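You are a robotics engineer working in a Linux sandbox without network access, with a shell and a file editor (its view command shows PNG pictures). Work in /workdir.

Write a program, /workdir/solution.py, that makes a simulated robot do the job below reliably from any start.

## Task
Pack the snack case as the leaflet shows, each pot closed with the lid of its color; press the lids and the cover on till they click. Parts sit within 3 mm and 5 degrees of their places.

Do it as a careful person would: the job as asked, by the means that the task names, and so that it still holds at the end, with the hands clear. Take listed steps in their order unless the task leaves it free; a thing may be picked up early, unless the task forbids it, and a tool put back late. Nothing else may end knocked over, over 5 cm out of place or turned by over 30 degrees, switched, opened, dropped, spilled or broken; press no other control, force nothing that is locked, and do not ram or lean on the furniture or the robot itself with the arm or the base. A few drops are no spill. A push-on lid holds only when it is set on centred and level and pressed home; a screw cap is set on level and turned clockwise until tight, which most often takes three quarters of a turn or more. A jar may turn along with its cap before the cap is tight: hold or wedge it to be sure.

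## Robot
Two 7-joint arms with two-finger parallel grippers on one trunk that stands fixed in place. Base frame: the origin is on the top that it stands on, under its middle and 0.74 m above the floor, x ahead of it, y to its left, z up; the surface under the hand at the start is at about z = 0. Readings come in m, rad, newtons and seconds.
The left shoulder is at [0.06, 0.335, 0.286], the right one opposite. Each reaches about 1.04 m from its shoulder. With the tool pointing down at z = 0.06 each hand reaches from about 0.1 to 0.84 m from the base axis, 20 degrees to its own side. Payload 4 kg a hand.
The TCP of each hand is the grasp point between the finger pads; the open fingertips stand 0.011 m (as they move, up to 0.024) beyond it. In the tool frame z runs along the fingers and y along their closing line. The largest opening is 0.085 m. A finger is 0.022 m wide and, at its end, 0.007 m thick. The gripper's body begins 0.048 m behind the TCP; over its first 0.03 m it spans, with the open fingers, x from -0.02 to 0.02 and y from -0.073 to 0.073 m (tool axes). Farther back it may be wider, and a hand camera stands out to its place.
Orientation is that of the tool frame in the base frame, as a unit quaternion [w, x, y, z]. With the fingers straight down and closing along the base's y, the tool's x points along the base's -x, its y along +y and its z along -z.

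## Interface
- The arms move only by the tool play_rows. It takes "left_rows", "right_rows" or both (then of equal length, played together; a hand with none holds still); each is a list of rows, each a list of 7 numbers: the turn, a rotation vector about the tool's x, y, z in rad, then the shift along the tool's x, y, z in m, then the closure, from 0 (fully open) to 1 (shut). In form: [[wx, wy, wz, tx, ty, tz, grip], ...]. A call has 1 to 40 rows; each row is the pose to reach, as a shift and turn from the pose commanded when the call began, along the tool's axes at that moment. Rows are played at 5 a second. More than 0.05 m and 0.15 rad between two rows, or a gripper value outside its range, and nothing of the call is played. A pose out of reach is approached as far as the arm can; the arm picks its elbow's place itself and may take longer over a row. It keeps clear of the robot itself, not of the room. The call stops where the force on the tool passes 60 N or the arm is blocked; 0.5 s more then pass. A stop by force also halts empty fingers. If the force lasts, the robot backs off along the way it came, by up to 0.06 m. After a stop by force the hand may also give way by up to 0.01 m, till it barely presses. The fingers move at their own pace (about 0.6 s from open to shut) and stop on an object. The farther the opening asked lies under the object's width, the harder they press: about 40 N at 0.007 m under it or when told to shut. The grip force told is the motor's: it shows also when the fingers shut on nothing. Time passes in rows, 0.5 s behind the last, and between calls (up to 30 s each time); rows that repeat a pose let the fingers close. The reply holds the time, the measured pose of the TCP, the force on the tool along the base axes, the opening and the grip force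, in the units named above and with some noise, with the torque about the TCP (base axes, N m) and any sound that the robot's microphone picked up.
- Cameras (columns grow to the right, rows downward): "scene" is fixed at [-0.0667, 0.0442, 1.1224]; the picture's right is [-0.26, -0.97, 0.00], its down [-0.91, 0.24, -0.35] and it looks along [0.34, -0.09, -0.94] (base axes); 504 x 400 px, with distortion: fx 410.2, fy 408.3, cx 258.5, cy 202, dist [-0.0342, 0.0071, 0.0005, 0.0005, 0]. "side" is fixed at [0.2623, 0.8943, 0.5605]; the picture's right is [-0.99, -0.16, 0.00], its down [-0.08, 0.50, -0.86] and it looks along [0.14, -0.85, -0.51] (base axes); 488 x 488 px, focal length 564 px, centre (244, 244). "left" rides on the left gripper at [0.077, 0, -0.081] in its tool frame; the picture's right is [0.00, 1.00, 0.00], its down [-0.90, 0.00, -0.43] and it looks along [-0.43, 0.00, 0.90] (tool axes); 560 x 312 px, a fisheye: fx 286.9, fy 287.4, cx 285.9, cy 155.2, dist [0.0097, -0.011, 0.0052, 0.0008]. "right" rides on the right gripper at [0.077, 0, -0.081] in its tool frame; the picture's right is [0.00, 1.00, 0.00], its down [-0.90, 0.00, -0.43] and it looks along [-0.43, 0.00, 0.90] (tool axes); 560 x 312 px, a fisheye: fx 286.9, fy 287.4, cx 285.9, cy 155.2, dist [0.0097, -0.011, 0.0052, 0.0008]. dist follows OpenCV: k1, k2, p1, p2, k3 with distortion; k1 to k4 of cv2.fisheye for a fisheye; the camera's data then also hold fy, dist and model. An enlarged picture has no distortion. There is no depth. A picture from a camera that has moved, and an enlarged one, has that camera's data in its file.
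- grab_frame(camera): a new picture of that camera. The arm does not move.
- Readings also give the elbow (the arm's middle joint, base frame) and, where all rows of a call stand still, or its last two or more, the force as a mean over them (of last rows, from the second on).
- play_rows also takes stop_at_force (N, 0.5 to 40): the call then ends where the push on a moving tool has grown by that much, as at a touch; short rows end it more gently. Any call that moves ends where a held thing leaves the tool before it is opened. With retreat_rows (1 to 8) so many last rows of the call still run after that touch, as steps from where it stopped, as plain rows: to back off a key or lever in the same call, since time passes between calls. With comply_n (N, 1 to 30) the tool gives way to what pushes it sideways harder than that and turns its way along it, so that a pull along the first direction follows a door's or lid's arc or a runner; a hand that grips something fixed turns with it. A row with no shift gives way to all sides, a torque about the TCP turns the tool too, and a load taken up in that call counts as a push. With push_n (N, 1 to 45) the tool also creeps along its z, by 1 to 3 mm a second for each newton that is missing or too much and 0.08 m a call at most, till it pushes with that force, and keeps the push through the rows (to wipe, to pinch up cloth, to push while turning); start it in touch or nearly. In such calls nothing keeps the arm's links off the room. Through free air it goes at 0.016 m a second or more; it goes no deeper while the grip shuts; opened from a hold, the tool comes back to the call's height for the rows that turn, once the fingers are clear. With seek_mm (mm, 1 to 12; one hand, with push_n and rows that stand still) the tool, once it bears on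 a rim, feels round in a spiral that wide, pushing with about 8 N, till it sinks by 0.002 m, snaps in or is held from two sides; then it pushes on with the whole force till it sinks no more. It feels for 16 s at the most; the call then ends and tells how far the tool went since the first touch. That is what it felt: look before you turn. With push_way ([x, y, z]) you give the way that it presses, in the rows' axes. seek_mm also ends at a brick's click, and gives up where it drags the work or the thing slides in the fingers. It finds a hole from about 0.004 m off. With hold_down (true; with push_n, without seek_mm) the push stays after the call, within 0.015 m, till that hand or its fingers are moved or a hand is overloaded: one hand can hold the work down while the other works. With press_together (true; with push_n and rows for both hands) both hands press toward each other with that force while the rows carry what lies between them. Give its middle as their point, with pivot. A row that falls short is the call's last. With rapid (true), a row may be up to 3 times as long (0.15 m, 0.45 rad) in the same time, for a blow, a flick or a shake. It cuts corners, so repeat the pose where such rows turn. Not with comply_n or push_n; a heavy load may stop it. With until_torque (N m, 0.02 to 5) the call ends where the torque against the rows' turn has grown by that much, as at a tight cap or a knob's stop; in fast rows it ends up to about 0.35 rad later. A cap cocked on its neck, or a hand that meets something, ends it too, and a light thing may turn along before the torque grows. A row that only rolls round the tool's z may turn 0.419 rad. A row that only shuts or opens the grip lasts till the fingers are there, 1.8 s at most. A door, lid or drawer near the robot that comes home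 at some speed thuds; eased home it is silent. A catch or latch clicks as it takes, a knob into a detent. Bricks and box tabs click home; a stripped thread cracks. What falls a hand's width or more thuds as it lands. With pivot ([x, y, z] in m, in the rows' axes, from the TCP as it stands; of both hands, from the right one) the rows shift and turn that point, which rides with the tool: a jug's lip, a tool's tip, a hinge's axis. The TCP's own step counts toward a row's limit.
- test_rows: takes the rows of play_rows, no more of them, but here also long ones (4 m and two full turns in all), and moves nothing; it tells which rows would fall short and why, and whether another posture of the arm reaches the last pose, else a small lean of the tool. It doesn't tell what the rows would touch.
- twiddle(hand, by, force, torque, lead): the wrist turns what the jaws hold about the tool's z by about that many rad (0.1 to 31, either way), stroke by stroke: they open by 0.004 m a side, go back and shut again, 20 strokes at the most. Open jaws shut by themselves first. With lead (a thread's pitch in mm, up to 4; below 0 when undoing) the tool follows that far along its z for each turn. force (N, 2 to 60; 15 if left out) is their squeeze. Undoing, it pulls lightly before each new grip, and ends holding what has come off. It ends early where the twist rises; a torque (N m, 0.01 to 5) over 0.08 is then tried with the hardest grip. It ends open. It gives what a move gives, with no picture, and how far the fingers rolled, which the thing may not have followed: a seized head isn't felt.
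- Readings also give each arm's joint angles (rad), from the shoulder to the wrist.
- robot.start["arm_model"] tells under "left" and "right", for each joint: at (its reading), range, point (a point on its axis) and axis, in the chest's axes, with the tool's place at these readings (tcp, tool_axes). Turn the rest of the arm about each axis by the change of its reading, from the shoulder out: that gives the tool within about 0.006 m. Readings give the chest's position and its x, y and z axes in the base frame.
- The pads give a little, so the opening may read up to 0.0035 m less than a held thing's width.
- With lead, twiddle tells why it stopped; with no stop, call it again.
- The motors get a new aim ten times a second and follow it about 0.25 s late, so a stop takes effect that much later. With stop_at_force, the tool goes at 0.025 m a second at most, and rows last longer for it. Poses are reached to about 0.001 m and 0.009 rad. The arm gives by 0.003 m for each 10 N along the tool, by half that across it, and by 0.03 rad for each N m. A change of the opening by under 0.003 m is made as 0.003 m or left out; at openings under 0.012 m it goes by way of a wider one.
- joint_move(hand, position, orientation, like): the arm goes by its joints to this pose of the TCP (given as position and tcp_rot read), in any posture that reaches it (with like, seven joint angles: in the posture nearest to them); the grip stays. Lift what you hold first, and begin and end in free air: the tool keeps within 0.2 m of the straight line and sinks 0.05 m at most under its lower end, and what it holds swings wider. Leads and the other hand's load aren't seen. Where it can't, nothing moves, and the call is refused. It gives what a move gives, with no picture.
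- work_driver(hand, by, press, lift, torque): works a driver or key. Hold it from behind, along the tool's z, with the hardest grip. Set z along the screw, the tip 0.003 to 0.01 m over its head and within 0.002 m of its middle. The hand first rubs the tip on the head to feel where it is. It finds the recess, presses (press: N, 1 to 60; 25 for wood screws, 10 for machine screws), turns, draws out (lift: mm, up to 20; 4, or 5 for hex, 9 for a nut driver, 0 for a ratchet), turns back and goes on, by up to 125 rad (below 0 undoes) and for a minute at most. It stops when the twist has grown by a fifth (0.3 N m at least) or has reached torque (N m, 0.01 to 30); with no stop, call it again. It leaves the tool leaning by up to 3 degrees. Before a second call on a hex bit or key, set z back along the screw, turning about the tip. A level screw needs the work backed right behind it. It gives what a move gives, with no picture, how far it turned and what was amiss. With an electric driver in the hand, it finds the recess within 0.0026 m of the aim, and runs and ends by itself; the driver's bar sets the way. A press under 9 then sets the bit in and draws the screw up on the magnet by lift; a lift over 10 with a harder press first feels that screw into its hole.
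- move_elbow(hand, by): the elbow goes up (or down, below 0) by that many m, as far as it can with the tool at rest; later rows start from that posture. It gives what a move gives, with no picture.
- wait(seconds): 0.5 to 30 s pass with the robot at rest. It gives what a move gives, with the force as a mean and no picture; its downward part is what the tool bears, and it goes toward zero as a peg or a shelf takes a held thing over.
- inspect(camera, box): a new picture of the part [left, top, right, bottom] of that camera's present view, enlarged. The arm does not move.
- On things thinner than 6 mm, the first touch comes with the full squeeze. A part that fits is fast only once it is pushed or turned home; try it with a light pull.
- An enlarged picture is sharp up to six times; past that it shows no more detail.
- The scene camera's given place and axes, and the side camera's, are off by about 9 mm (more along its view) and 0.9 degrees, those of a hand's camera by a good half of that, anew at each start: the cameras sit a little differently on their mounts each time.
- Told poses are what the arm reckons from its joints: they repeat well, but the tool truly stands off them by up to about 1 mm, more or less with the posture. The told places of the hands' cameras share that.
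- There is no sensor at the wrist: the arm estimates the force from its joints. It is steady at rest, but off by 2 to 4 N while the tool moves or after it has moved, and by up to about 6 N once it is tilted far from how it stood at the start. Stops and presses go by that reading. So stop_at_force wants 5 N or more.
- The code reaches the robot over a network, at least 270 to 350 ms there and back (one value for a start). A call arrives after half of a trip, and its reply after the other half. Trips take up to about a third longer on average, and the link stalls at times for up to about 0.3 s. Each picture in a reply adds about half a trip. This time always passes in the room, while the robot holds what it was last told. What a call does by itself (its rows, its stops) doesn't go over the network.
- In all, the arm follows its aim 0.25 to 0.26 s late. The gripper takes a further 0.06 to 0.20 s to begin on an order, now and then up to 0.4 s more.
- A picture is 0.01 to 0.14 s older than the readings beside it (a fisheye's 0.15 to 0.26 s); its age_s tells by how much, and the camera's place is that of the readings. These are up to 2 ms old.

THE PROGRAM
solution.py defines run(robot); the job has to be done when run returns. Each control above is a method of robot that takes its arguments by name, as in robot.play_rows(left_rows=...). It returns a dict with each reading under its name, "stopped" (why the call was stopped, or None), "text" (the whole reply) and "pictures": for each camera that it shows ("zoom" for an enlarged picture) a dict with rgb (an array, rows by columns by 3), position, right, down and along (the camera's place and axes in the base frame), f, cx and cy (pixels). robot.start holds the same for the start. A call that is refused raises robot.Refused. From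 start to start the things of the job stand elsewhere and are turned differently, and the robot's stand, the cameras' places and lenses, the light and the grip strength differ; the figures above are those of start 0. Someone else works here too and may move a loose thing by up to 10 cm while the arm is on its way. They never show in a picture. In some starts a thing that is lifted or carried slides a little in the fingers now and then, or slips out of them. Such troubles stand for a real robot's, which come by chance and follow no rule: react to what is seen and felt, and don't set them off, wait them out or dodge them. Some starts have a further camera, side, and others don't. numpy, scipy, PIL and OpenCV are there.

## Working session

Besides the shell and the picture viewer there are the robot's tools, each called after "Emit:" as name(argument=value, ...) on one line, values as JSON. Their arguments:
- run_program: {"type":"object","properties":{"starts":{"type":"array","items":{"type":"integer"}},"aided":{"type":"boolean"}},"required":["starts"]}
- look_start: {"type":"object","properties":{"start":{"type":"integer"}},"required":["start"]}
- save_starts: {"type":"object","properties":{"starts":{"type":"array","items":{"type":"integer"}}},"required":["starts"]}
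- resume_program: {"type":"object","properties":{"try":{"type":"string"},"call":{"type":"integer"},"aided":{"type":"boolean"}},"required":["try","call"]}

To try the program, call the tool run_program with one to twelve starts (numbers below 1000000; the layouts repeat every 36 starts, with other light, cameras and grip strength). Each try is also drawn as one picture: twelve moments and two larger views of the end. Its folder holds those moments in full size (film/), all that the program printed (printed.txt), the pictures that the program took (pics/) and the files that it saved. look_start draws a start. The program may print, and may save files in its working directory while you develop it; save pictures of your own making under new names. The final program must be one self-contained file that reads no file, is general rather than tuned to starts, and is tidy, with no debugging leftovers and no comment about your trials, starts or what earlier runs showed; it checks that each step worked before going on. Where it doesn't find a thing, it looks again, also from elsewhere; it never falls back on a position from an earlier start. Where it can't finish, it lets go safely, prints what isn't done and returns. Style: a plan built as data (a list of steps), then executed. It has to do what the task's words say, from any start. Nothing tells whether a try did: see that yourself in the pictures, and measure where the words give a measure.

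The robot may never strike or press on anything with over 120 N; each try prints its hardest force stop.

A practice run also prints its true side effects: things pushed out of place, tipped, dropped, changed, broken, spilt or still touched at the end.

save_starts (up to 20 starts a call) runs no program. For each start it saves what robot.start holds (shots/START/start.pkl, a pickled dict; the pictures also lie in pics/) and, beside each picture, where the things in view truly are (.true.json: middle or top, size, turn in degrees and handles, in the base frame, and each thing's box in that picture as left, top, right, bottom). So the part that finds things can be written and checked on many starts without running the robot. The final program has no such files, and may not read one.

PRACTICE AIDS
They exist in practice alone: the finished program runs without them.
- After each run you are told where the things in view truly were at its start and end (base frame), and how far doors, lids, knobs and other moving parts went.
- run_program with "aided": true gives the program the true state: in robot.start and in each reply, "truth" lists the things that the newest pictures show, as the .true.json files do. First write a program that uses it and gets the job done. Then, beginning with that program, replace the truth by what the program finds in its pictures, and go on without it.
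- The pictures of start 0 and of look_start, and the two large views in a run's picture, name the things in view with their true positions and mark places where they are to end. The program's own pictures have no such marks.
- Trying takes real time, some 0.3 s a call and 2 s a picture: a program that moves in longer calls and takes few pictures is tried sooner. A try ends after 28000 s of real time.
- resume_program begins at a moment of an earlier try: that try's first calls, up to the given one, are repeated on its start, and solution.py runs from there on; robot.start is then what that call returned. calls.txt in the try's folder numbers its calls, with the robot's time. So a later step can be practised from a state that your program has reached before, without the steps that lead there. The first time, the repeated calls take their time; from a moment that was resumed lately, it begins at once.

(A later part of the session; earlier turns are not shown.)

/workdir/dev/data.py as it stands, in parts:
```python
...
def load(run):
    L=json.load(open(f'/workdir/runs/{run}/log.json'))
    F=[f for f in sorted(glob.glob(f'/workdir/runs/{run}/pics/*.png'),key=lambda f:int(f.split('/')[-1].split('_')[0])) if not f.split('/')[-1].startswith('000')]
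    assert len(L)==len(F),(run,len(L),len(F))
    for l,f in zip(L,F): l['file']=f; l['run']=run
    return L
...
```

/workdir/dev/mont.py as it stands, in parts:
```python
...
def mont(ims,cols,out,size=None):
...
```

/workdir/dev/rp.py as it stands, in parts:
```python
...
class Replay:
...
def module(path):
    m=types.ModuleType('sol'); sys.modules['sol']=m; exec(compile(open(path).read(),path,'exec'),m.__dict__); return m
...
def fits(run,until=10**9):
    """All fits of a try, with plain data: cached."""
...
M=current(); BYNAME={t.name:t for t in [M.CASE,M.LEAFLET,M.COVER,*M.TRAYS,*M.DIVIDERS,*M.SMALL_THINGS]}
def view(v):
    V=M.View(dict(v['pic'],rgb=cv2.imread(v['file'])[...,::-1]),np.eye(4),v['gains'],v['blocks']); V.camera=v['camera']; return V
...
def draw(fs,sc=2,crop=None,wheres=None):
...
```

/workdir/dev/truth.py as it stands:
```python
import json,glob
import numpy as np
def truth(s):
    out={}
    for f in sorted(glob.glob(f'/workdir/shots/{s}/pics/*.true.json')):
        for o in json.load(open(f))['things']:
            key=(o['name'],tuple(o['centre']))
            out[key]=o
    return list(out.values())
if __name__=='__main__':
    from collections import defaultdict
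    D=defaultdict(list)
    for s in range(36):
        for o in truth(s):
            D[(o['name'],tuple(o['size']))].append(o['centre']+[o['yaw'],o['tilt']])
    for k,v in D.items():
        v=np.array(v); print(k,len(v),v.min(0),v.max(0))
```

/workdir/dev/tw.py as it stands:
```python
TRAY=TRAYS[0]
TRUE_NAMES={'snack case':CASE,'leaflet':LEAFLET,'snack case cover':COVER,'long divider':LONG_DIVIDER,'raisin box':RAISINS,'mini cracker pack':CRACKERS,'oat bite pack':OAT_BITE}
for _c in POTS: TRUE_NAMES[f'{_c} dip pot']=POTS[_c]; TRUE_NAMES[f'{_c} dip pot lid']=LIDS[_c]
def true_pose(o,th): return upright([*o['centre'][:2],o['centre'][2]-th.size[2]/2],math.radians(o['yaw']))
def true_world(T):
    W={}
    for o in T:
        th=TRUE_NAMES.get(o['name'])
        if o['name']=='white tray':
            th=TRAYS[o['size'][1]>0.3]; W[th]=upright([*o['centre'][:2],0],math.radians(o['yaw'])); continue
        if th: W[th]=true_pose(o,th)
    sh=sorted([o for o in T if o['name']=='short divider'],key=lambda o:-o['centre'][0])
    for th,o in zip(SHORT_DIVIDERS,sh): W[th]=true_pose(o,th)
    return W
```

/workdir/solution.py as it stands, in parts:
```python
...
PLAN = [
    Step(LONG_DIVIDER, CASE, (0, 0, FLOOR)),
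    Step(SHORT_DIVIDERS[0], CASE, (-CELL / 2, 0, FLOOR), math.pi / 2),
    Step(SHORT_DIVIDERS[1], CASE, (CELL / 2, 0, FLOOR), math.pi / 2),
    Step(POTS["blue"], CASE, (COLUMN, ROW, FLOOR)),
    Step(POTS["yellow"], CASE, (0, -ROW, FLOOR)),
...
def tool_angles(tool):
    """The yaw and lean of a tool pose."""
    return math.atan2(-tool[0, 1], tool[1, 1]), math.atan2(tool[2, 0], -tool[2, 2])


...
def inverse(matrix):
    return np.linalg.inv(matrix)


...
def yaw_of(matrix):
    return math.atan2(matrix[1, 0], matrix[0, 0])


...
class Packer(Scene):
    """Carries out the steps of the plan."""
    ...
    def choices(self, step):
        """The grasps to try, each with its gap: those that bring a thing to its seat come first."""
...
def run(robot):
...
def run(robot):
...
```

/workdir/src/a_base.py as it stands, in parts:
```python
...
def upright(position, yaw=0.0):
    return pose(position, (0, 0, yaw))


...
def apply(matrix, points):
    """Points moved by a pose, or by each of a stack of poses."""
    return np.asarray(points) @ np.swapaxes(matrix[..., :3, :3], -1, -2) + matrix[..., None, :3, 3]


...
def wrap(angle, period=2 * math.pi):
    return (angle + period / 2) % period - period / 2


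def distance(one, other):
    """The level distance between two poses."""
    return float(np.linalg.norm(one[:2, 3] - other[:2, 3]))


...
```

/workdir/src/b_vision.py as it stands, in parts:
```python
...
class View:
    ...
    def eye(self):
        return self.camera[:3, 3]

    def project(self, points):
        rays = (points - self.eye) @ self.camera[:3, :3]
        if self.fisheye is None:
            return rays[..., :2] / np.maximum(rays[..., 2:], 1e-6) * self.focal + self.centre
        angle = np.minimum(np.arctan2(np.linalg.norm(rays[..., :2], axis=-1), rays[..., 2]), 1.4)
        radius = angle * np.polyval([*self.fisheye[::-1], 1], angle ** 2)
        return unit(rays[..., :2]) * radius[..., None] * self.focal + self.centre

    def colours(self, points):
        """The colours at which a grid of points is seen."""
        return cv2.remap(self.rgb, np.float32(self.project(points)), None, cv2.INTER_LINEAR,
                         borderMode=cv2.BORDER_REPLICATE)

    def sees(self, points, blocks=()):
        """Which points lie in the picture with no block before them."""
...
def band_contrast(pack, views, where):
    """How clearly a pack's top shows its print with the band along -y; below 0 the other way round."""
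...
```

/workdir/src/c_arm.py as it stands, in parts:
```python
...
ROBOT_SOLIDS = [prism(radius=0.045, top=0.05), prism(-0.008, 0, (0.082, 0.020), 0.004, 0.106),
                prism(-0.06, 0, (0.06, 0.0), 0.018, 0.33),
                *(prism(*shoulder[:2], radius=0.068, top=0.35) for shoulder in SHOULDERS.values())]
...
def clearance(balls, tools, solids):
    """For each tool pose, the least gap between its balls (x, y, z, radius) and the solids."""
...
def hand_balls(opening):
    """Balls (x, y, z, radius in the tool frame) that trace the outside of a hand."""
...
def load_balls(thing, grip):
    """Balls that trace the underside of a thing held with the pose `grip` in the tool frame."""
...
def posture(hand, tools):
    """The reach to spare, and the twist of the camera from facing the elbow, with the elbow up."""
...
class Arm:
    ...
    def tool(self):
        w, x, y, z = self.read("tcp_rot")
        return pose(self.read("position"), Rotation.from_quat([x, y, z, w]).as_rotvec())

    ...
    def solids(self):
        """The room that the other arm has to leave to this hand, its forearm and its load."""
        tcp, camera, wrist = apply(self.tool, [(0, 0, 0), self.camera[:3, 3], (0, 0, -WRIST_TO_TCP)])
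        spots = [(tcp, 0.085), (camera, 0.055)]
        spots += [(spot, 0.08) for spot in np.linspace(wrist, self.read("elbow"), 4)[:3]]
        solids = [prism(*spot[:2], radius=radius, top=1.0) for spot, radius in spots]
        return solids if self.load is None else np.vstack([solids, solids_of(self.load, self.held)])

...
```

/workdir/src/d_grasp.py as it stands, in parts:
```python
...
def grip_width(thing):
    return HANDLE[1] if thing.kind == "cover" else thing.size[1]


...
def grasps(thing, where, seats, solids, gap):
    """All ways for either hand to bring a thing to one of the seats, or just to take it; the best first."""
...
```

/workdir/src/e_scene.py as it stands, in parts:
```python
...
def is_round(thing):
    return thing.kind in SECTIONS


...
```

```bash
cd /workdir && ls dev runs | head -120; cat dev/build.sh dev/show.sh dev/rp.py dev/cache.py; ls dev/*.py | wc -l
```

```text
dev:
aid1.py
aid2.py
build.sh
cache.py
cal.pkl
calls.py
col.py
data.py
dump.py
e1.py
e2.py
e3.py
e4.py
e5.py
ed.py
fin.py
grip.py
hook.py
k1.py
l1.py
lay.py
leaf.py
m2.py
mk.sh
mk2.sh
mlib.py
mont.py
q1.py
q2.py
r1.py
r2.py
r3.py
rp.py
s1.py
s2.py
s3.py
s4.py
s5.py
s6.py
show.sh
slides.py
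sq.py
t_plan.py
truth.py
tw.py
v2.py
v3.py
v4.py
v5.py
v6.py
v7.py
v8.py
v9.py
view
vt.py
x1.py

runs:
003_start0
004_start0
005_start0
006_start0
007_start0
008_start0
009_start0
010_start1
010_start3
010_start4
010_start5
010_start6
010_start7
011_start1
011_start4
012_start1
013_start1
013_start10
013_start11
013_start3
013_start4
013_start5
013_start6
013_start7
013_start8
013_start9
014_start0
015_start0
015_start3
015_start4
015_start9
016_start1
016_start12
016_start13
016_start3
016_start4
016_start6
016_start7
016_start9
017_start1
017_start3
017_start4
017_start6
018_start3
019_start1
019_start3
019_start4
019_start6
020_start1
020_start3
020_start4
020_start6
021_start1
021_start3
021_start5
021_start6
021_start7
021_start8
022_start1
023_start6
024_start6
#!/bin/bash
# build.sh dev|final
cd /workdir; F="src/a_base.py src/b_vision.py src/c_arm.py src/d_grasp.py src/e_scene.py src/f_job.py"
if [ "$1" = final ]; then cat $F > solution.py; else cat $F dev/tw.py dev/hook.py > solution.py; fi
python3 -m py_compile solution.py && wc -l solution.py
#!/bin/bash
# show.sh run pattern nlines
grep -v ' spot ' /workdir/runs/$1/out.txt | sed 's/measure_load/ML/; s/stopped in row.*touch.*/touch/; s/ tilt 0\/0//; s/-0\.0\b/0/g; s/\b0\.0\b/0/g' | grep -m1 -A$3 -- "$2" | cut -c1-125
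"""Replay a recorded try: replay(run, until, hook, live=False)"""
import sys,glob,os,pickle,json,io,contextlib,types,cv2,numpy as np
sys.path.insert(0,'/workdir/dev'); from mont import mont
np.set_printoptions(suppress=True,precision=1,linewidth=200)
class Stop(BaseException): pass
class Replay:
    class Refused(Exception): pass
    def __init__(s,run,until):
        s.d=glob.glob(f'/workdir/runs/{run}')[0]; s.L=pickle.load(open(s.d+'/rec.pkl','rb')); s.i=0; s.until=until; s.start=s.L[0][2]
        s.files=sorted([f for f in glob.glob(s.d+'/pics/*.png') if not os.path.basename(f).startswith('000')],key=lambda f:int(os.path.basename(f).split('_')[0])); s.k=0
    def __getattr__(s,name):
        def call(**k):
            s.i+=1
            if s.i>s.until or s.i>=len(s.L): raise Stop
            n,_,r=s.L[s.i]
            if n!=name: print('DIVERGED at',s.i,n,name,file=sys.stderr); raise Stop
            if isinstance(r,str): raise s.Refused(r)
            if r.get('pictures'):
                r=dict(r,pictures={c:dict(p,rgb=cv2.imread(s.files[s.k])[...,::-1].copy()) for c,p in r['pictures'].items()}); s.k+=1
            return r
        return call
def module(path):
    m=types.ModuleType('sol'); sys.modules['sol']=m; exec(compile(open(path).read(),path,'exec'),m.__dict__); return m
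def current():
    m=types.ModuleType('cur'); sys.modules['cur']=m
    exec(''.join(open(f).read() for f in sorted(glob.glob('/workdir/src/*.py')))+open('/workdir/dev/tw.py').read(),m.__dict__); return m
def fits(run,until=10**9):
    """All fits of a try, with plain data: cached."""
    d=glob.glob(f'/workdir/runs/{run}')[0]; c=d+'/fits.pkl'
    if os.path.exists(c): return pickle.load(open(c,'rb'))
    R=Replay(run,until); m=module(R.d+'/solution.py'); F=[]
    init=m.View.__init__
    def vinit(self,picture,mount,gains,blocks): init(self,picture,mount,gains,blocks); self.src=dict(file=R.files[[i for i,f in enumerate(KEYS) if f is picture['rgb']][0]],pic={k:v for k,v in picture.items() if k!='rgb'},gains=gains,blocks=blocks)
    KEYS=[]; pic=m.Arm.picture
    def apic(self,*a,**k): p=pic(self,*a,**k); KEYS.append(p['rgb']); return p
    m.View.__init__=vinit; m.Arm.picture=apic
    def hook(s,thing,views,guess,spread,blocks=(),axes=np.eye(3),riders=()):
        F.append(dict(n=R.i,by='/'.join(sys._getframe(j).f_code.co_name for j in range(2,7)),thing=thing.name,views=[dict(v.src,camera=v.camera.copy()) for v in views],guess=guess,spread=spread,blocks=list(blocks),axes=axes,riders=[(t.name,p) for t,p in riders],where=s.where,score=s.score,points=s.points,truth=m.REC.T))
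    m.FITHOOK=hook
    try:
        with contextlib.redirect_stdout(io.StringIO()): m.run(R)
    except Stop: pass
    pickle.dump(F,open(c,'wb')); return F
M=current(); BYNAME={t.name:t for t in [M.CASE,M.LEAFLET,M.COVER,*M.TRAYS,*M.DIVIDERS,*M.SMALL_THINGS]}
def view(v):
    V=M.View(dict(v['pic'],rgb=cv2.imread(v['file'])[...,::-1]),np.eye(4),v['gains'],v['blocks']); V.camera=v['camera']; return V
def refit(f,**k):
    a=dict(guess=f['guess'],spread=f['spread'],blocks=f['blocks'],axes=f['axes'],riders=[(BYNAME[n],p) for n,p in f['riders']]); a.update(k)
    return M.fit(BYNAME[f['thing']],[view(v) for v in f['views']],**a)
def draw(fs,sc=2,crop=None,wheres=None):
    V=view(fs[0]['views'][0]); im=cv2.resize((V.rgb[...,::-1]*255).astype(np.uint8),None,fx=sc,fy=sc,interpolation=cv2.INTER_CUBIC)
    for j,f in enumerate(fs):
        V=view(f['views'][0]); w0=wheres[j] if wheres else f['where']
        for th,w in [(BYNAME[f['thing']],w0)]+[(BYNAME[n],w0@p) for n,p in f['riders']]:
            P,t,o,c,_=M.outline(th,w,V.eye); seen=V.sees(P,f['blocks'])
            for uv,s,k in zip((V.project(P)+0.5)*sc-0.5,seen,c):
                if np.abs(uv).max()<3000 and s: cv2.circle(im,(int(uv[0]*16),int(uv[1]*16)),12,(0,255,0) if k else (255,0,255),-1,cv2.LINE_AA,4)
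    if crop: im=im[crop[1]*sc:crop[3]*sc,crop[0]*sc:crop[2]*sc].copy()
    cv2.putText(im,f"{fs[0]['n']} "+' '.join(f"{f['score']:.2f}" for f in fs),(4,14),0,0.5,(0,0,255),1); return im
def true(f,th=None):
    th=th or BYNAME[f['thing']]; c=[o for o in f['truth'] if M.TRUE_NAMES.get(o['name']) is th or (o['name']=='short divider' and th in M.SHORT_DIVIDERS)]
    return min((M.true_pose(o,th) for o in c),key=lambda p:M.distance(p,f['where'])) if c else None
from rp import *
for r in sys.argv[1:]: print(r,len(fits(r)),flush=True)
50
```

```bash
cd /workdir && cat dev/tw.py dev/hook.py dev/t_plan.py dev/ed.py dev/calls.py; ls runs | tail -20; ls shots | head -50 | tr '\n' ' '
```

```text
TRAY=TRAYS[0]
TRUE_NAMES={'snack case':CASE,'leaflet':LEAFLET,'snack case cover':COVER,'long divider':LONG_DIVIDER,'raisin box':RAISINS,'mini cracker pack':CRACKERS,'oat bite pack':OAT_BITE}
for _c in POTS: TRUE_NAMES[f'{_c} dip pot']=POTS[_c]; TRUE_NAMES[f'{_c} dip pot lid']=LIDS[_c]
def true_pose(o,th): return upright([*o['centre'][:2],o['centre'][2]-th.size[2]/2],math.radians(o['yaw']))
def true_world(T):
    W={}
    for o in T:
        th=TRUE_NAMES.get(o['name'])
        if o['name']=='white tray':
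            th=TRAYS[o['size'][1]>0.3]; W[th]=upright([*o['centre'][:2],0],math.radians(o['yaw'])); continue
        if th: W[th]=true_pose(o,th)
    sh=sorted([o for o in T if o['name']=='short divider'],key=lambda o:-o['centre'][0])
    for th,o in zip(SHORT_DIVIDERS,sh): W[th]=true_pose(o,th)
    return W


# ======== development hooks ========
import json,time,sys,pickle,traceback
_real_run=run
class _Rec:
    def __init__(s,robot): s.r=robot; s.start=robot.start; s.Refused=robot.Refused; s.log=[('start',{},s.strip(robot.start))]; s.T=robot.start.get('truth',[]); s.t=0; s.n=0
    def strip(s,r):
        r=dict(r); r['pictures']={k:{a:b for a,b in p.items() if a!='rgb'} for k,p in r.get('pictures',{}).items()}; return r
    def __getattr__(s,name):
        def call(**k):
            s.n+=1
            try: r=getattr(s.r,name)(**k)
            except s.Refused as e: s.log.append((name,k,str(e))); print('   refused',name,str(e)[:150]); raise
            s.log.append((name,k,s.strip(r))); s.t=r.get('t',s.t)
            if name in('grab_frame','inspect'): s.T=r.get('truth',[])
            ex=[l[:110] for l in r['text'].split('\n') if l.startswith(('stopped','heard')) or 'out of reach' in l]
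            if 'push_n' in k: h='left' if 'left_rows' in k else 'right'; ex.append(f"push {k['push_n']} {r[h+'_wrist_force']} {np.round(1000*np.array(r[h+'_position']),1)}")
            if ex and name!='test_rows': print(f'   [{s.n}]',' | '.join(ex).replace('the force on the tool changed by as much as was asked','touch')[:100])
            return r
        return call
def _true(th,near):
    c=[o for o in REC.T if TRUE_NAMES.get(o['name']) is th or (o['name']=='short divider' and th in SHORT_DIVIDERS)]
    if not c: return None
    o=min(c,key=lambda o:distance(true_pose(o,th),near)); return true_pose(o,th),o
def _cmp(th,w,rel=None):
    t=_true(th,w)
    if t is None: return 'unseen'
    T=t[0]; c=_true(CASE,w)
    if rel is not None and c: T=rel@inverse(c[0])@T
    d=1000*(middle_of(th,w)-middle_of(th,T)); y=0 if is_round(th) else math.degrees(wrap(yaw_of(w)-yaw_of(T),math.pi))
    return f"{'!!' if np.linalg.norm(d)>2.6 else ''}e({d[0]:.1f},{d[1]:.1f},{d[2]:.1f},{y:.1f}) tilt {math.degrees(tilt_of(w)):.0f}/{t[1]['tilt']}"
_fit=fit; SC=[]
def fit(*a,**k):
    s=_fit(*a,**k); SC.append(f'{a[0].kind[:2]}{100*s.score:.0f}/{s.points}')
    if FITHOOK: FITHOOK(s,*a,**k)
    return s
FITHOOK=None
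def _wrap(cls,name,after,before=None):
    f=getattr(cls,name)
    def g(self,*a,**k):
        if before: print(f'[{REC.n}] {REC.t:.0f}s',before(self,*a,**k))
        if after: SC.clear()
        r=f(self,*a,**k)
        if after: print(f'  [{REC.n}] {name}',after(self,r,*a,**k),' '.join(SC[-7:]))
        return r
    setattr(cls,name,g)
_wrap(Packer,'carry_out',None,lambda s,st:'== '+st.thing.name)
_wrap(Packer,'set_aside',None,lambda s,a:'!! set_aside')
_wrap(Packer,'look_closely',None,lambda s,t:'!! look_closely '+t.name+' '+' '.join(SC[-2:]))
_wrap(Packer,'clear_hands',None,lambda s:'== end')
_wrap(Packer,'press',lambda s,r,st:'')
_wrap(Packer,'regroup',None,lambda s:'!! regroup '+' '.join(SC[-5:]))
_wrap(Packer,'review',None,lambda s,st:'== review')
_wrap(Scene,'spot',lambda s,r,th,*a,**k:(SC.sort(key=lambda x:-int(x[2:].split('/')[0])),SC.__delitem__(slice(2,None)),f"{th.name} {r and np.round(s.world[th][:3,3],3)}")[2])
_wrap(Scene,'aim_camera',lambda s,r,arm,*a,**k:f"{r} {arm.hand} {np.round(arm.tool[:3,3],2)} {np.round(tool_angles(arm.tool),2)}")
_wrap(Packer,'approach',lambda s,r,st:f"{r[0].hand} {np.round(tool_angles(r[0].tool),2)} {np.round(1000*inverse(r[1])[:3,3])}")
_wrap(Scene,'measure',lambda s,r,th,*a:_cmp(th,s.world[th]))
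_wrap(Packer,'measure_load',lambda s,r,arm,st,*a,**k:"%.1f %.1f "%tuple(1000*np.array(stray(st.thing,arm.held,s.seat(st))))+_cmp(arm.load,arm.held,s.world[CASE]))
_wrap(Packer,'has_settled',lambda s,r,arm,st:("ok " if r else "!! no ")+"%.1f %.1f "%tuple(1000*np.array(stray(st.thing,arm.held,s.seat(st))))+('' if STYLES[st.thing.kind].watched else _cmp(arm.load,arm.held,s.world[CASE])))
_wrap(Packer,'check',lambda s,r,arm,st:("stray %.1f %.1f "%tuple(1000*np.array(stray(st.thing,s.world[st.thing],s.seat(st)))) if st.support in s.world else '')+_cmp(st.thing,s.world[st.thing],s.world[CASE]))
def run(robot):
    global REC
    REC=_Rec(robot); t=time.time(); old=sys.stdout; np.set_printoptions(suppress=True)
    live=type(robot).__name__!='Replay'
    if live: sys.stdout=open('out.txt','w')
    try: _real_run(REC)
    except Exception: print('!! ERROR',traceback.format_exc())
    if live:
        sys.stdout.close(); sys.stdout=old; pickle.dump(REC.log,open('rec.pkl','wb'))
        print(''.join(l for l in open('out.txt') if l.startswith(('Stopped','!! ERR'))),'real',round(time.time()-t))
import sys,time; sys.path.insert(0,'/workdir/dev')
exec(''.join(open(f'/workdir/{f}').read() for f in('src/a_base.py','src/c_arm.py','src/d_grasp.py','dev/tw.py')))
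from truth import truth
for s in range(36):
    W=true_world(truth(s)); out=[]; t=time.time()
    if LEAFLET not in W: W[LEAFLET]=upright([0.635,W[CASE][1,3],0],-np.pi/2)
    for st in PLAN:
        th=st.thing; seat=W[st.support]@upright(st.seat,st.turn)
        sol=np.vstack([solids_of(k,v) for k,v in W.items() if k is not th and (k is not st.support or k is CASE)])
        for seats,gap in itertools.product([equal_seats(th,seat),[]][:1+(th in SMALL_THINGS)],STYLES[th.kind].gaps):
            G=[g for g in grasps(th,W[th],seats,sol,gap) if not(th in SMALL_THINGS and seats and g.cost>AWKWARD)]
            if G: break
        if G and not (G[0].seat is None or G[0].cost>2.5 or gap!=STYLES[th.kind].gaps[0]): W[th]=seat; continue
        out.append(th.name[:12]+(f" {G[0].cost:.1f} g{1000*gap:.0f} {'ASIDE' if G[0].seat is None else ''}" if G else ''))
        if G:
            g=G[0]; tool=W[th]@inverse(g.grip); out.append(f"{g.hand[0]}{tool_angles(tool)[1]:+.1f}/{1000*(inverse(g.grip)[2,3]-tip_reach(grip_width(th))):2.0f}"+(f"@{1000*abs(inverse(g.grip)[0,3]):2.0f}" if th.kind=='divider' else ''))
        else: out.append('  NONE   ')
        W[th]=seat
    print(f'{s:2d}',' '.join(o.replace('+0.0','    ').replace('-0.0','    ') for o in out),f'{time.time()-t:.0f}s')
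def sub(path, old, new):
    path='/workdir/'+path
    s=open(path).read(); assert s.count(old)==1,(path,old,s.count(old)); open(path,'w').write(s.replace(old,new))
def between(path, a, b, new):
    path='/workdir/'+path
    s=open(path).read(); assert s.count(a)==1,(a,s.count(a)); i=s.index(a); j=s.index(b,i+1) if b else len(s); open(path,'w').write(s[:i]+new+s[j:])
"""calls.py RUN FROM TO"""
import sys,pickle,numpy as np
from scipy.spatial.transform import Rotation as R
np.set_printoptions(suppress=True,precision=3)
L=pickle.load(open(f'/workdir/runs/{sys.argv[1]}/rec.pkl','rb'))
for i in range(int(sys.argv[2]),min(len(L),int(sys.argv[3])+1)):
    n,k,r=L[i]
    if isinstance(r,str): print(i,n,r[:100]); continue
    if n=='test_rows': print(i,'test',r['text'][:110].replace('\n',' ')); continue
    if n not in('play_rows','start'): print(i,n); continue
    for h in('left','right'):
        if h+'_rows' in k or n=='start':
            w,x,y,z=r[h+'_tcp_rot']; T=R.from_quat([x,y,z,w]).as_matrix()
            print(i,h[0],len(k.get(h+'_rows',[])),np.array(r[h+'_position']),'yaw %.2f lean %.2f'%(np.arctan2(-T[0,1],T[1,1]),np.arctan2(T[2,0],-T[2,2])),'w',r[h+'_grip_width'],'F',r[h+'_wrist_force'],(r.get('stopped') or '')[:70].replace('stopped in ','').replace('the force on the tool',''))
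021_start3
021_start5
021_start6
021_start7
021_start8
022_start1
023_start6
024_start6
025_start1
025_start14
025_start17
025_start2
025_start25
025_start3
025_start32
025_start34
025_start5
025_start6
025_start8
025_start9
0 1 10 11 12 13 14 15 16 17 18 19 2 20 21 22 23 24 25 26 27 28 29 3 30 31 32 33 34 35 4 5 6 7 8 9 
```

View /workdir/start0/pics/000_scene.png

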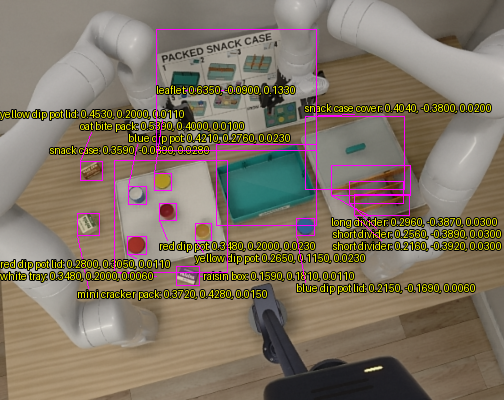

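```bash
cd /workdir && grep -v ' spot ' runs/025_start3/out.txt | grep -n -B3 -A25 'no hand' | cut -c1-150 | head -50; echo ------; grep -v ' spot ' runs/025_start8/out.txt | grep -n -B6 -A8 'no hand' | cut -c1-150 | head -40
```

```text
73-  [239] check e(-0.7,-0.8,-0.5,0.0) tilt 0/0 li40/98 li40/98
74-  [239] press  li40/98 li40/98
75-[239] 408s == yellow lid
76:yellow lid: no hand can take it
77-[239] 408s !! regroup 
78:yellow lid: no hand can take it
79-[239] 408s !! regroup 
80:yellow lid: no hand can take it
81-[239] 408s !! regroup 
82:yellow lid: no hand can take it
83-[239] 408s !! regroup 
84:yellow lid: no hand can take it
85-[239] 408s !! regroup 
86:yellow lid: no hand can take it
87-[239] 408s !! regroup 
88:yellow lid: no hand can take it
89-[239] 408s !! regroup 
90:yellow lid: no hand can take it
91-[239] 408s !! regroup 
92-Stopped: the yellow lid would not go into its place.
93-[239] 408s == end
94-[239] 408s !! regroup 
95-Not done: the yellow lid is not in its place.
96-Not done: the red lid is not in its place.
97-Not done: the oat bite pack is not in its place.
98-Not done: the cracker pack is not in its place.
99-Not done: the raisin box is not in its place.
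100-Not done: the cover is not in its place.
------
119-  [340] measure e(1.0,0.7,0.0,0.1) tilt 0/0 pa47/49 pa47/49
120-  [345] measure_load 3.0 64.6 !!e(1.0,2.2,-5.0,0.1) tilt 5/0 ca53/160 ca53/160 pa35/49 pa42/49
121-  [349] has_settled ok 0.3 0.1 !!e(0.3,1.0,-3.9,0.2) tilt 0/5 pa27/34 pa27/34
122-  [352] measure e(1.0,0.5,0.0,-0.7) tilt 0/0 pa47/62 pa53/62
123-  [352] check stray 2.0 0.0 e(0.6,-0.7,0.0,-0.5) tilt 0/0 pa47/62 pa53/62
124-[352] 567s == cracker pack
125:cracker pack: no hand can take it
126-[355] 575s !! regroup 
127:cracker pack: no hand can take it
128-[355] 575s !! regroup 
129:cracker pack: no hand can take it
130-[355] 575s !! regroup 
131:cracker pack: no hand can take it
132-[355] 575s !! regroup 
133:cracker pack: no hand can take it
134-[355] 575s !! regroup 
135:cracker pack: no hand can take it
136-[355] 575s !! regroup 
137:cracker pack: no hand can take it
138-[355] 575s !! regroup 
139:cracker pack: no hand can take it
140-[355] 575s !! regroup 
141-Stopped: the cracker pack would not go into its place.
142-[355] 575s == end
143-[355] 575s !! regroup 
144-Not done: the cracker pack is not in its place.
145-Not done: the raisin box is not in its place.
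146-Not done: the cover is not in its place.
```

```bash
cd /workdir/dev && cat > st.py <<'EOF'
"""state(run, until): replay the try's own program up to a call and return (module, packer)"""
from rp import *
def state(run,until,onsetback=None):
    R=Replay(run,until); m=module(R.d+'/solution.py'); P=[]
    init=m.Packer.__init__
    def pinit(self,robot): init(self,robot); P.append(self)
    m.Packer.__init__=pinit
    try:
        with contextlib.redirect_stdout(io.StringIO()): m.run(R)
    except Stop: pass
    return m,P[0],R
def dump(run,until):
    c=f'/workdir/runs/{run}/state{until}.pkl'
    if not os.path.exists(c):
        m,p,R=state(run,until)
        pickle.dump(dict(world={k.name:v for k,v in p.world.items()},closed=[t.name for t in p.closed],start=R.start,arms=[dict(reply=a.reply,aim=a.aim,opening=a.opening,load=a.load and a.load.name,grip=a.grip,mount=a.mount,gains=a.gains) for a in p.arms],truth=m.REC.T),open(c,'wb'))
    return pickle.load(open(c,'rb'))
class Fake:
    class Refused(Exception): pass
    def __init__(s,start): s.start=start
    def test_rows(s,**k): return dict(text='ok')
def packer(run,until):
    S=dump(run,until); p=M.Packer(Fake(S['start'])); p.world={BYNAME[k]:v for k,v in S['world'].items()}; p.closed={BYNAME[k] for k in S['closed']}
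    for a,d in zip(p.arms,S['arms']): a.__dict__.update(d); a.load=d['load'] and BYNAME[d['load']]
    return p
if __name__=='__main__': dump(sys.argv[1],int(sys.argv[2]))
EOF
export OMP_NUM_THREADS=1; (time python3 st.py 025_start3 239) 2>&1 | tail -4 & (time python3 st.py 025_start8 355) 2>&1 | tail -4; wait
cat > /tmp/a.py <<'EOF'
from st import *
for run,n,i in(('025_start3',239,7),('025_start8',355,10)):
    p=packer(run,n); st=M.PLAN[i]; print(run,st.thing.name)
    for k,v in p.world.items(): print('  ',k.name,1000*v[:3,3],round(np.degrees(M.yaw_of(v))))
    C=list(p.choices(st)); print(len(C))
    for g,gap in C[:6]:
        t=p.world[st.thing]@M.inverse(g.grip); print(g.hand,round(g.cost,2),gap,g.seat is None,np.round(M.tool_angles(t),2),1000*t[:3,3])
EOF
PYTHONPATH=. python3 /tmp/a.py; python3 - <<'EOF'
import sys; sys.path.insert(0,'/workdir/dev')
from truth import truth
for s in (3,8):
    for o in truth(s): print(s,o['name'],o['centre'],o['yaw'])
EOF
```

```text
real	0m41.093s
user	0m40.407s
sys	0m0.278s

real	0m53.317s
user	0m52.433s
sys	0m0.285s
3 snack case [0.355, -0.04, 0.028] -90.0
3 long divider [0.303, -0.329, 0.03] -87.0
3 short divider [0.263, -0.332, 0.03] -87.0
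3 short divider [0.223, -0.334, 0.03] -87.0
3 red dip pot [0.365, 0.25, 0.023] -88.0
3 yellow dip pot [0.102, 0.14, 0.018] 2.0
3 blue dip pot [0.362, 0.335, 0.023] -88.0
3 raisin box [0.48, 0.206, 0.016] 101.0
3 mini cracker pack [0.23, -0.004, 0.015] 96.0
3 oat bite pack [0.483, 0.438, 0.01] 158.0
3 red dip pot lid [0.336, 0.438, 0.006] 22.0
3 yellow dip pot lid [0.254, 0.356, 0.011] -136.0
3 blue dip pot lid [0.334, 0.174, 0.011] 127.0
3 snack case cover [0.411, -0.323, 0.02] -87.0
3 leaflet [0.641, -0.079, 0.133] -91.0
3 white tray [0.365, 0.25, 0.006] -88.0
8 snack case [0.324, -0.007, 0.028] -96.0
8 long divider [0.248, -0.306, 0.03] -96.0
8 short divider [0.208, -0.302, 0.03] -96.0
8 short divider [0.169, -0.298, 0.03] -96.0
8 red dip pot [0.295, 0.305, 0.023] -90.0
8 yellow dip pot [0.123, -0.053, 0.018] -63.0
8 blue dip pot [0.206, 0.346, 0.023] 36.0
8 raisin box [0.498, 0.325, 0.011] -72.0
8 mini cracker pack [-0.048, 0.108, 0.015] -164.0
8 oat bite pack [0.576, 0.268, 0.01] -115.0
8 red dip pot lid [0.49, 0.433, 0.006] -72.0
8 yellow dip pot lid [0.164, 0.091, 0.006] 152.0
8 blue dip pot lid [0.199, 0.249, 0.011] -97.0
8 snack case cover [0.357, -0.318, 0.02] -96.0
8 leaflet [0.593, -0.018, 0.133] -89.0
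8 white tray [0.295, 0.305, 0.006] -90.0Traceback (most recent call last):
  File "/tmp/a.py", line 1, in <module>
    from st import *
  File "/workdir/dev/st.py", line 2, in <module>
    from rp import *
  File "/workdir/dev/rp.py", line 2, in <module>
    import sys,glob,os,pickle,json,io,contextlib,types,cv2,numpy as np
ModuleNotFoundError: No module named 'cv2'
```

```bash
cd /workdir/dev && echo $PYTHONPATH; cp /tmp/a.py a.py; python3 a.py
```

```text
025_start3 yellow lid
   snack case [355.1 -39.1   0. ] -90
   leaflet [646.3 -71.9   0. ] -91
   divider tray [ 348.4 -325.5    0. ] -86
   snack tray [365.7 248.7   0. ] -178
   cover [ 411.6 -322.1    5. ] -87
   yellow lid [255.3 355.8   5. ] -180
   red lid [338.1 438.3   0. ] -180
   oat bite pack [484.1 437.4   0. ] 158
   cracker pack [230.1  -3.9   0. ] 96
   raisin box [480.8 208.9   5. ] 101
   long divider [355.1 -39.1   6. ] -90
   first short divider [355.    0.9   6. ] 0
   second short divider [355.3 -79.1   6. ] 0
   yellow pot [314.3 -39.1   6. ] -105
   red pot [394.8  41.7   6. ] -150
   blue lid [ 395.7 -119.7   35. ] 105
0
025_start8 cracker pack
   snack case [324.6  -6.    0. ] -96
   leaflet [596.9 -17.6   0. ] -89
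   divider tray [ 293. -311.    0.] -96
   snack tray [294.7 304.2   0. ] -90
   cover [ 357.1 -317.5    5. ] -96
   cracker pack [-47.9 107.4   0. ] -166
   raisin box [497.5 324.9   0. ] -72
   long divider [324.6  -6.    6. ] -96
   first short divider [328.8  33.8   6. ] -6
   second short divider [320.3 -45.8   6. ] -6
   blue lid [355.4 -90.2  35. ] -141
   yellow lid [284.1  -1.5  35. ] 143
   red lid [371.4  72.   35. ] 129
   oat bite pack [276.  -83.5   6. ] -97
80
right 2.79 0.004 False [-2.9 -0. ] [-47.9 107.4  35.4]
right 2.84 0.004 False [ 0.2 -0. ] [-47.9 107.4  35.4]
right 2.97 0.004 False [-2.9 -0. ] [-47.9 107.4  38.4]
right 3.02 0.004 False [ 0.2 -0. ] [-47.9 107.4  38.4]
right 3.24 0.004 False [0.2 0.1] [-46.  107.9  36.2]
right 3.32 0.004 False [0.2 0.1] [-46.  107.9  39.2]
```

```bash
cd /workdir/dev && cat > a.py <<'EOF'
from st import *
np.set_printoptions(precision=3)
p=packer('025_start8',355); st=M.PLAN[10]
C=list(p.choices(st))
for g,gap in C:
    t=p.world[st.thing]@M.inverse(g.grip); arm=p.arms[g.hand=='right']; arm.opening=M.grip_width(st.thing)+2*gap
    if g.hand=='left': print(g.hand,round(g.cost,2),gap,g.seat is None,np.round(M.tool_angles(t),2),1000*t[:3,3],M.posture(g.hand,[t]))
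print([ (a.tool[:3,3],M.tool_angles(a.tool),a.twist) for a in p.arms])
G=M.grasps(st.thing,p.world[st.thing],[],p.solids(st.thing),0.004)
print(len(G),[ (i,g.hand,round(g.cost,1)) for i,g in enumerate(G) if g.hand=='left'][:10])
for g in [g for g in G if g.hand=='left'][:5]:
    t=p.world[st.thing]@M.inverse(g.grip); print(np.round(M.tool_angles(t),2),M.posture('left',[t]),M.clearance(M.hand_balls(0.05),[t],M.ROBOT_SOLIDS))
EOF
python3 a.py; python3 calls.py 025_start8 351 358; grep -n "POLE\|pole\|post" *.py | head
```

```text
left 4.04 0.004 False [-2.9   0.09] [-49.826 106.957  39.245] (array([0.009]), array([5.698]))
left 4.04 0.004 False [-2.9   0.09] [-49.826 106.957  36.245] (array([0.006]), array([5.709]))
left 4.04 0.002 False [-2.9   0.09] [-49.826 106.957  39.245] (array([0.009]), array([5.698]))
[(array([0.251, 0.68 , 0.249]), (-1.5764540090125627, -0.0028288297901327935), np.float64(3.640127006360536)), (array([ 0.25 , -0.679,  0.251]), (1.5707973270969877, 0.001414427628619366), np.float64(2.6379311852110794))]
204 [(21, 'left', np.float64(1.8)), (30, 'left', np.float64(2.0)), (37, 'left', np.float64(2.2)), (44, 'left', np.float64(2.4)), (48, 'left', np.float64(2.4)), (53, 'left', np.float64(2.5)), (58, 'left', np.float64(2.6)), (65, 'left', np.float64(2.8)), (69, 'left', np.float64(2.8)), (75, 'left', np.float64(2.9))]
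[-2.9   0.17] (array([0.027]), array([5.878])) [0.011]
[ 0.24 -0.17] (array([0.027]), array([2.736])) [0.011]
[-2.9   0.17] (array([0.029]), array([5.867])) [0.011]
[-2.9   0.26] (array([0.056]), array([5.952])) [0.009]
[ 0.24 -0.17] (array([0.029]), array([2.726])) [0.011]
351 l 4 [ 0.277 -0.081  0.123] yaw 1.46 lean 0.09 w 0.034 F [1.3, 2.1, -1.7] 
352 grab_frame
353 test every row is in reach
354 test every row is in reach
355 l 28 [0.251 0.68  0.249] yaw -1.58 lean -0.00 w 0.034 F [1.2, 1.0, -0.8] 
a.py:7:    if g.hand=='left': print(g.hand,round(g.cost,2),gap,g.seat is None,np.round(M.tool_angles(t),2),1000*t[:3,3],M.posture(g.hand,[t]))
a.py:12:    t=p.world[st.thing]@M.inverse(g.grip); print(np.round(M.tool_angles(t),2),M.posture('left',[t]),M.clearance(M.hand_balls(0.05),[t],M.ROBOT_SOLIDS))
aid2.py:49:            tw=posture(h,views)[1]; order=np.argsort(tw)
lay.py:27:for k,n in ((3,'left base'),(5,'post'),(6,'case'),(7,'leaflet'),(8,'neighbour')):
x1.py:9:            sp,tw=posture(arm.hand,[T]); own=robot_solids('left')[:3]+[prism(0.06,0.335,radius=0.048,top=0.35)]
```

View /workdir/start0/pics/000_side.png

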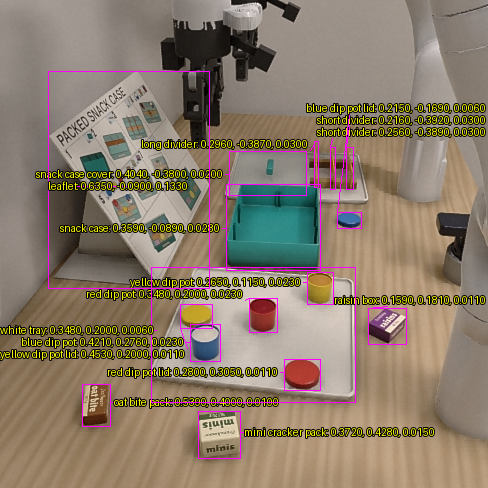

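```bash
cd /workdir/dev && cat > a.py <<'EOF'
from rp import *
F=fits('025_start25')
O=[f for f in F if f['thing']=='oat bite pack' and 'candidates' in f['by']]
ns=sorted({f['n'] for f in O}); print(ns)
ims=[]
for n in ns[:2]:
    G=sorted([f for f in O if f['n']==n],key=lambda f:-f['score']); seen=[]
    for f in G:
        if any(M.distance(f['where'],w)<0.02 for w in seen): continue
        seen.append(f['where']); V=[view(v) for v in f['views']]
        print(n,1000*f['where'][:3,3],round(f['score'],2),f['points'],len(V),round(M.band_contrast(M.OAT_BITE,V,f['where']),2))
        if len(seen)<4:
            for k in range(min(2,len(V))):
                g=dict(f,views=[f['views'][k]]); c=V[k].project(f['where'][None,:3,3])[0].astype(int); x=int(np.clip(c[0]-50,0,460)); y=int(np.clip(c[1]-50,0,212))
                ims.append(draw([g],sc=2,crop=(x,y,x+100,y+100)))
mont(ims,6,'view/m.png')
from truth import truth
print([o['centre'] for o in truth(25) if 'oat' in o['name']])
EOF
python3 a.py
```

```text
[51, 313]
51 [317.8 292.7   5. ] 0.46 189 2 0.05
51 [ 376.2 -555.     0. ] 0.26 62 1 -0.22
51 [ 244.3 -563.4    0. ] 0.24 62 1 -0.32
51 [ 707.5 -318.6    0. ] 0.17 189 2 -0.01
51 [ 228.9 -535.9    0. ] 0.16 70 1 0.0
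51 [  59.2 -403.2    0. ] 0.14 202 2 0.22
51 [  88.2 -390.9    0. ] 0.12 189 2 -0.29
51 [  68.9 -370.5    0. ] 0.1 188 2 0.2
51 [339.2 271.5   5. ] 0.09 202 2 0.04
51 [ 353. -565.    0.] 0.05 62 1 -0.02
313 [346.4 -11.    6. ] 0.61 21 1 0.58
313 [326.6 -14.4   6. ] 0.61 28 1 0.47
313 [340.4  27.8   6. ] 0.3 38 1 0.0
313 [300.9  14.9   6. ] 0.26 37 1 0.0
313 [313.  49.  50.] 0.23 72 1 0.0
313 [  77.2 -393.7    0. ] 0.21 81 1 -0.68
313 [332.3   8.5  39. ] 0.19 107 1 0.0
313 [  95.7 -410.     0. ] 0.07 94 1 0.1
313 [ 695. -320.    0.] 0.0 0 0 0.0
313 [325. 320.   5.] 0.0 0 0 0.0
313 [345. 320.   5.] 0.0 0 0 0.0
[[0.319, 0.293, 0.015]]
```

View /workdir/dev/view/m.png

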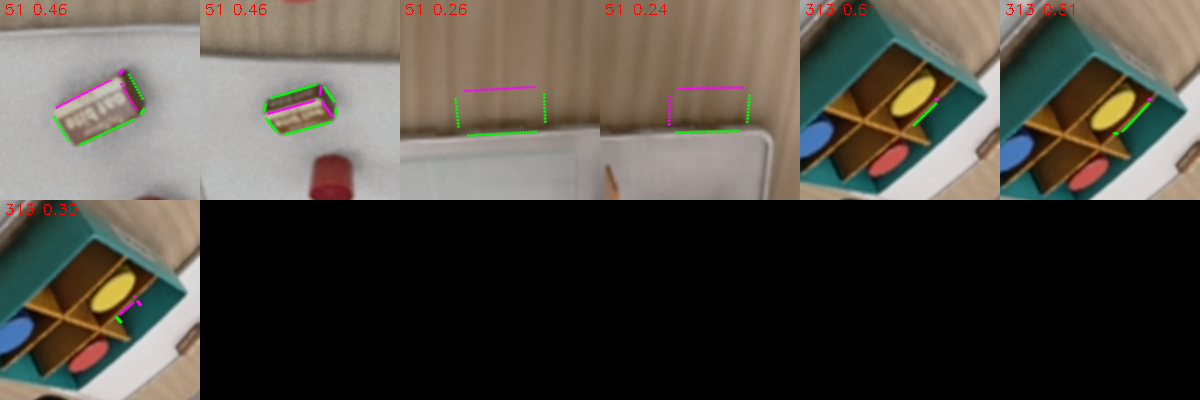

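```bash
cd /workdir/dev && cat > a.py <<'EOF'
from rp import *
from truth import truth
runs=[os.path.basename(os.path.dirname(p)) for p in sorted(glob.glob('/workdir/runs/02[15]*/fits.pkl'))]
rows=[]
for name,tn in(('oat bite pack','oat bite pack'),('cracker pack','mini cracker pack'),('raisin box','raisin box')):
    th=BYNAME[name]; ims=[]
    for run in runs:
        o=[o for o in truth(int(run.split('start')[1])) if o['name']==tn][0]; T=M.true_pose(o,th)
        F=[f for f in fits(run) if f['thing']==name and 'candidates' in f['by'] and f['n']<80 and M.distance(f['where'],T)<0.006]
        if not F: continue
        f=max(F,key=lambda f:f['score']); w=f['where']
        if abs(M.wrap(M.yaw_of(w)-M.yaw_of(T)))>1.6: w=w@M.upright((0,0,0),np.pi)
        g=np.stack(np.meshgrid(np.linspace(-.55,.55,56),np.linspace(.55,-.55,40),[1.0]),-1)[:,:,0]; P=M.apply(w,g*th.size)
        col=[(V.colours(P)[...,::-1]*255).astype(np.uint8) for V in map(view,f['views']) if V.sees(P).mean()>.7][:2]
        while len(col)<2: col.append(np.zeros((40,56,3),np.uint8))
        ims.append(np.vstack(col))
    rows.append(np.hstack(ims+[np.zeros((80,56,3),np.uint8)]*(len(runs)-len(ims))))
cv2.imwrite('view/m.png',cv2.resize(np.vstack(rows),None,fx=1.6,fy=1.6,interpolation=cv2.INTER_CUBIC))
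for s in range(36):
    W=M.true_world(truth(s))
    for th in M.SMALL_THINGS:
        B=M.load_balls(th,np.eye(4)) if not M.is_round(th) else np.array([[0,0,0,th.size[0]/2]])
        g=M.clearance(B,[W[th]],M.ROBOT_SOLIDS[1:3])[0]
        if g<0.025: print(s,th.name,1000*W[th][:2,3],round(1000*g))
EOF
python3 a.py
```

```text
17 yellow lid [94. 15.] -8
18 blue pot [94. 45.] 7
32 blue pot [96. 33.] 1
```

View /workdir/dev/view/m.png

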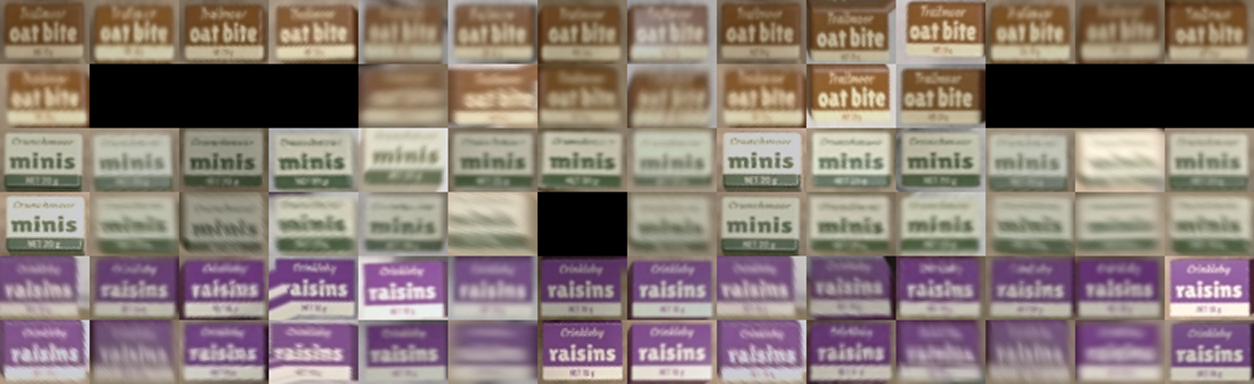

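```bash
cd /workdir/dev && cat > a.py <<'EOF'
from rp import *
from truth import truth
np.set_printoptions(precision=2)
runs=[os.path.basename(os.path.dirname(p)) for p in sorted(glob.glob('/workdir/runs/02[15]*/fits.pkl'))]
D=[]; VC={}
def cv(v):
    k=(v['file'],v['camera'].tobytes())
    if k not in VC: VC[k]=view(v)
    return VC[k]
g=np.stack(np.meshgrid(np.linspace(-.36,.36,12),np.linspace(-.44,.44,23),[1.0]),-1)[:,:,0]
for run in runs:
  VC.clear(); FF=fits(run)
  for name,tn in(('oat bite pack','oat bite pack'),('cracker pack','mini cracker pack'),('raisin box','raisin box')):
    th=BYNAME[name]
    o=[o for o in truth(int(run.split('start')[1])) if o['name']==tn][0]; T=M.true_pose(o,th)
    for f in FF:
        if f['thing']!=name or 'candidates' not in f['by'] or f['score']<0.15 or f['points']<31: continue
        w=f['where']; ok=M.distance(w,T)<0.004 and abs(M.wrap(M.yaw_of(w)-M.yaw_of(T),np.pi))<0.15; far=M.distance(w,T)>0.06
        if f['n']>80 and run!='025_start25': continue
        if not(ok or far): continue
        if ok and abs(M.wrap(M.yaw_of(w)-M.yaw_of(T)))>1.6: w=w@M.upright((0,0,0),np.pi)
        P=M.apply(w,g*th.size); V=[V for V in map(cv,f['views']) if V.sees(P,f['blocks']).mean()>.7]
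        D.append(dict(run=run,name=name,ok=ok,score=f['score'],pts=f['points'],rgb=[v.colours(P) for v in V],pos=w[:3,3]))
pickle.dump(D,open('/tmp/D.pkl','wb'))
for name in('oat bite pack','cracker pack','raisin box'):
    L=[cv2.cvtColor(r,cv2.COLOR_RGB2Lab)[...,0].mean(1) for d in D if d['ok'] and d['name']==name for r in d['rgb']]
    L=np.array([(l-l.mean())/l.std() for l in L]); print(name,len(L),np.round(np.median(L,0),1))
EOF
python3 a.py
```

```text
oat bite pack 61 [ 1.4  1.5  1.5  1.5  1.1  0.2 -0.3 -0.   0.5  0.6  0.6  0.6  0.4 -0.3 -0.9 -1.3 -1.3 -1.  -0.7 -0.7 -1.  -1.1 -1.2]
cracker pack 64 [-1.6 -1.5 -1.5 -1.5 -0.9  0.4  0.8  0.3 -0.7 -0.8 -0.8 -0.7  0.1  0.7  0.9  1.1  1.1  1.   0.6  0.5  0.8  1.   0.9]
raisin box 112 [ 1.5  1.5  1.4  1.4  1.1 -0.2 -0.9 -0.2  0.7  0.9  0.8  0.7  0.2 -0.6 -1.  -1.2 -1.3 -1.2 -0.8 -0.4 -0.5 -0.9 -1.2]
```

```bash
cd /workdir/dev && cat > a.py <<'EOF'
from rp import *
D=pickle.load(open('/tmp/D.pkl','rb')); y=np.linspace(-.44,.44,23)
t=np.interp(y,[-0.29,-0.21,-0.12,0.0,0.12],[1.4,-0.6,0.7,0.7,-1.0]); t-=t.mean(); t/=np.linalg.norm(t)
def ncc(rgb,floor,two):
    L=cv2.cvtColor(rgb,cv2.COLOR_RGB2Lab)[...,0]
    if not two: L=L.mean(1,keepdims=True)
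    L=L-L.mean(); n=np.sqrt((L**2).mean()+floor**2)*np.sqrt(23)
    return np.array([t@L.mean(1),t[::-1]@L.mean(1)])/n
for floor,two in((2,0),(4,0),(3,1)):
  for name in('oat bite pack','cracker pack','raisin box'):
    s=-1 if name.startswith('cr') else 1; T={};Fs={}
    for d in D:
        if d['name']!=name: continue
        c=s*np.mean([ncc(r,floor,two) for r in d['rgb']],0) if d['rgb'] else np.zeros(2)
        if d['ok']:
            if d['score']>T.get(d['run'],(0,))[0]: T[d['run']]=(d['score'],c[0],c[1])
        else: Fs[(d['run'],*np.round(d['pos'][:2],2))]=(d['score'],c.max())
    print(floor,two,name,'true',' '.join('%d/%d/%d'%tuple(100*np.array(v)) for v in sorted(T.values(),key=lambda v:v[1])[:6]),'| false',len(Fs),' '.join('%d/%d'%tuple(100*np.array(v)) for v in sorted(Fs.values(),key=lambda v:-v[1])[:8]))
EOF
python3 a.py
```

```text
2 0 oat bite pack true 35/77/-50 37/84/-61 40/89/-62 46/92/-61 44/94/-64 46/94/-56 | false 70 18/88 15/85 16/84 16/84 16/84 25/83 16/83 21/82
2 0 cracker pack true 36/58/-15 33/78/-67 38/83/-56 32/84/-57 36/90/-49 40/90/-54 | false 20 18/77 16/59 15/51 15/24 15/22 15/16 24/0 15/0
2 0 raisin box true 43/90/-55 41/91/-55 50/91/-47 51/92/-51 50/92/-55 39/93/-52 | false 7 19/0 15/0 15/0 18/0 17/0 18/0 15/0
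4 0 oat bite pack true 35/75/-49 37/81/-58 40/85/-59 46/86/-57 44/88/-60 39/89/-59 | false 70 18/85 16/79 25/78 15/77 28/76 24/76 23/75 25/75
4 0 cracker pack true 36/55/-15 33/75/-64 38/78/-52 32/80/-55 37/85/-62 36/86/-48 | false 20 18/67 16/54 15/43 15/20 15/19 15/14 24/0 15/0
4 0 raisin box true 43/88/-54 41/88/-53 50/89/-46 39/90/-51 51/90/-50 50/90/-54 | false 7 19/0 15/0 15/0 18/0 17/0 18/0 15/0
3 1 oat bite pack true 35/68/-44 37/72/-52 46/79/-47 40/81/-56 48/81/-48 50/82/-47 | false 70 25/79 16/79 24/78 23/77 25/77 28/76 24/73 17/70
3 1 cracker pack true 36/56/-26 33/74/-64 38/75/-51 32/78/-53 40/81/-49 39/81/-49 | false 20 15/33 16/26 18/25 15/22 15/18 15/14 24/0 15/0
3 1 raisin box true 50/81/-41 50/81/-48 43/85/-52 41/85/-51 39/85/-48 51/86/-48 | false 7 19/0 15/0 15/0 18/0 17/0 18/0 15/0
```

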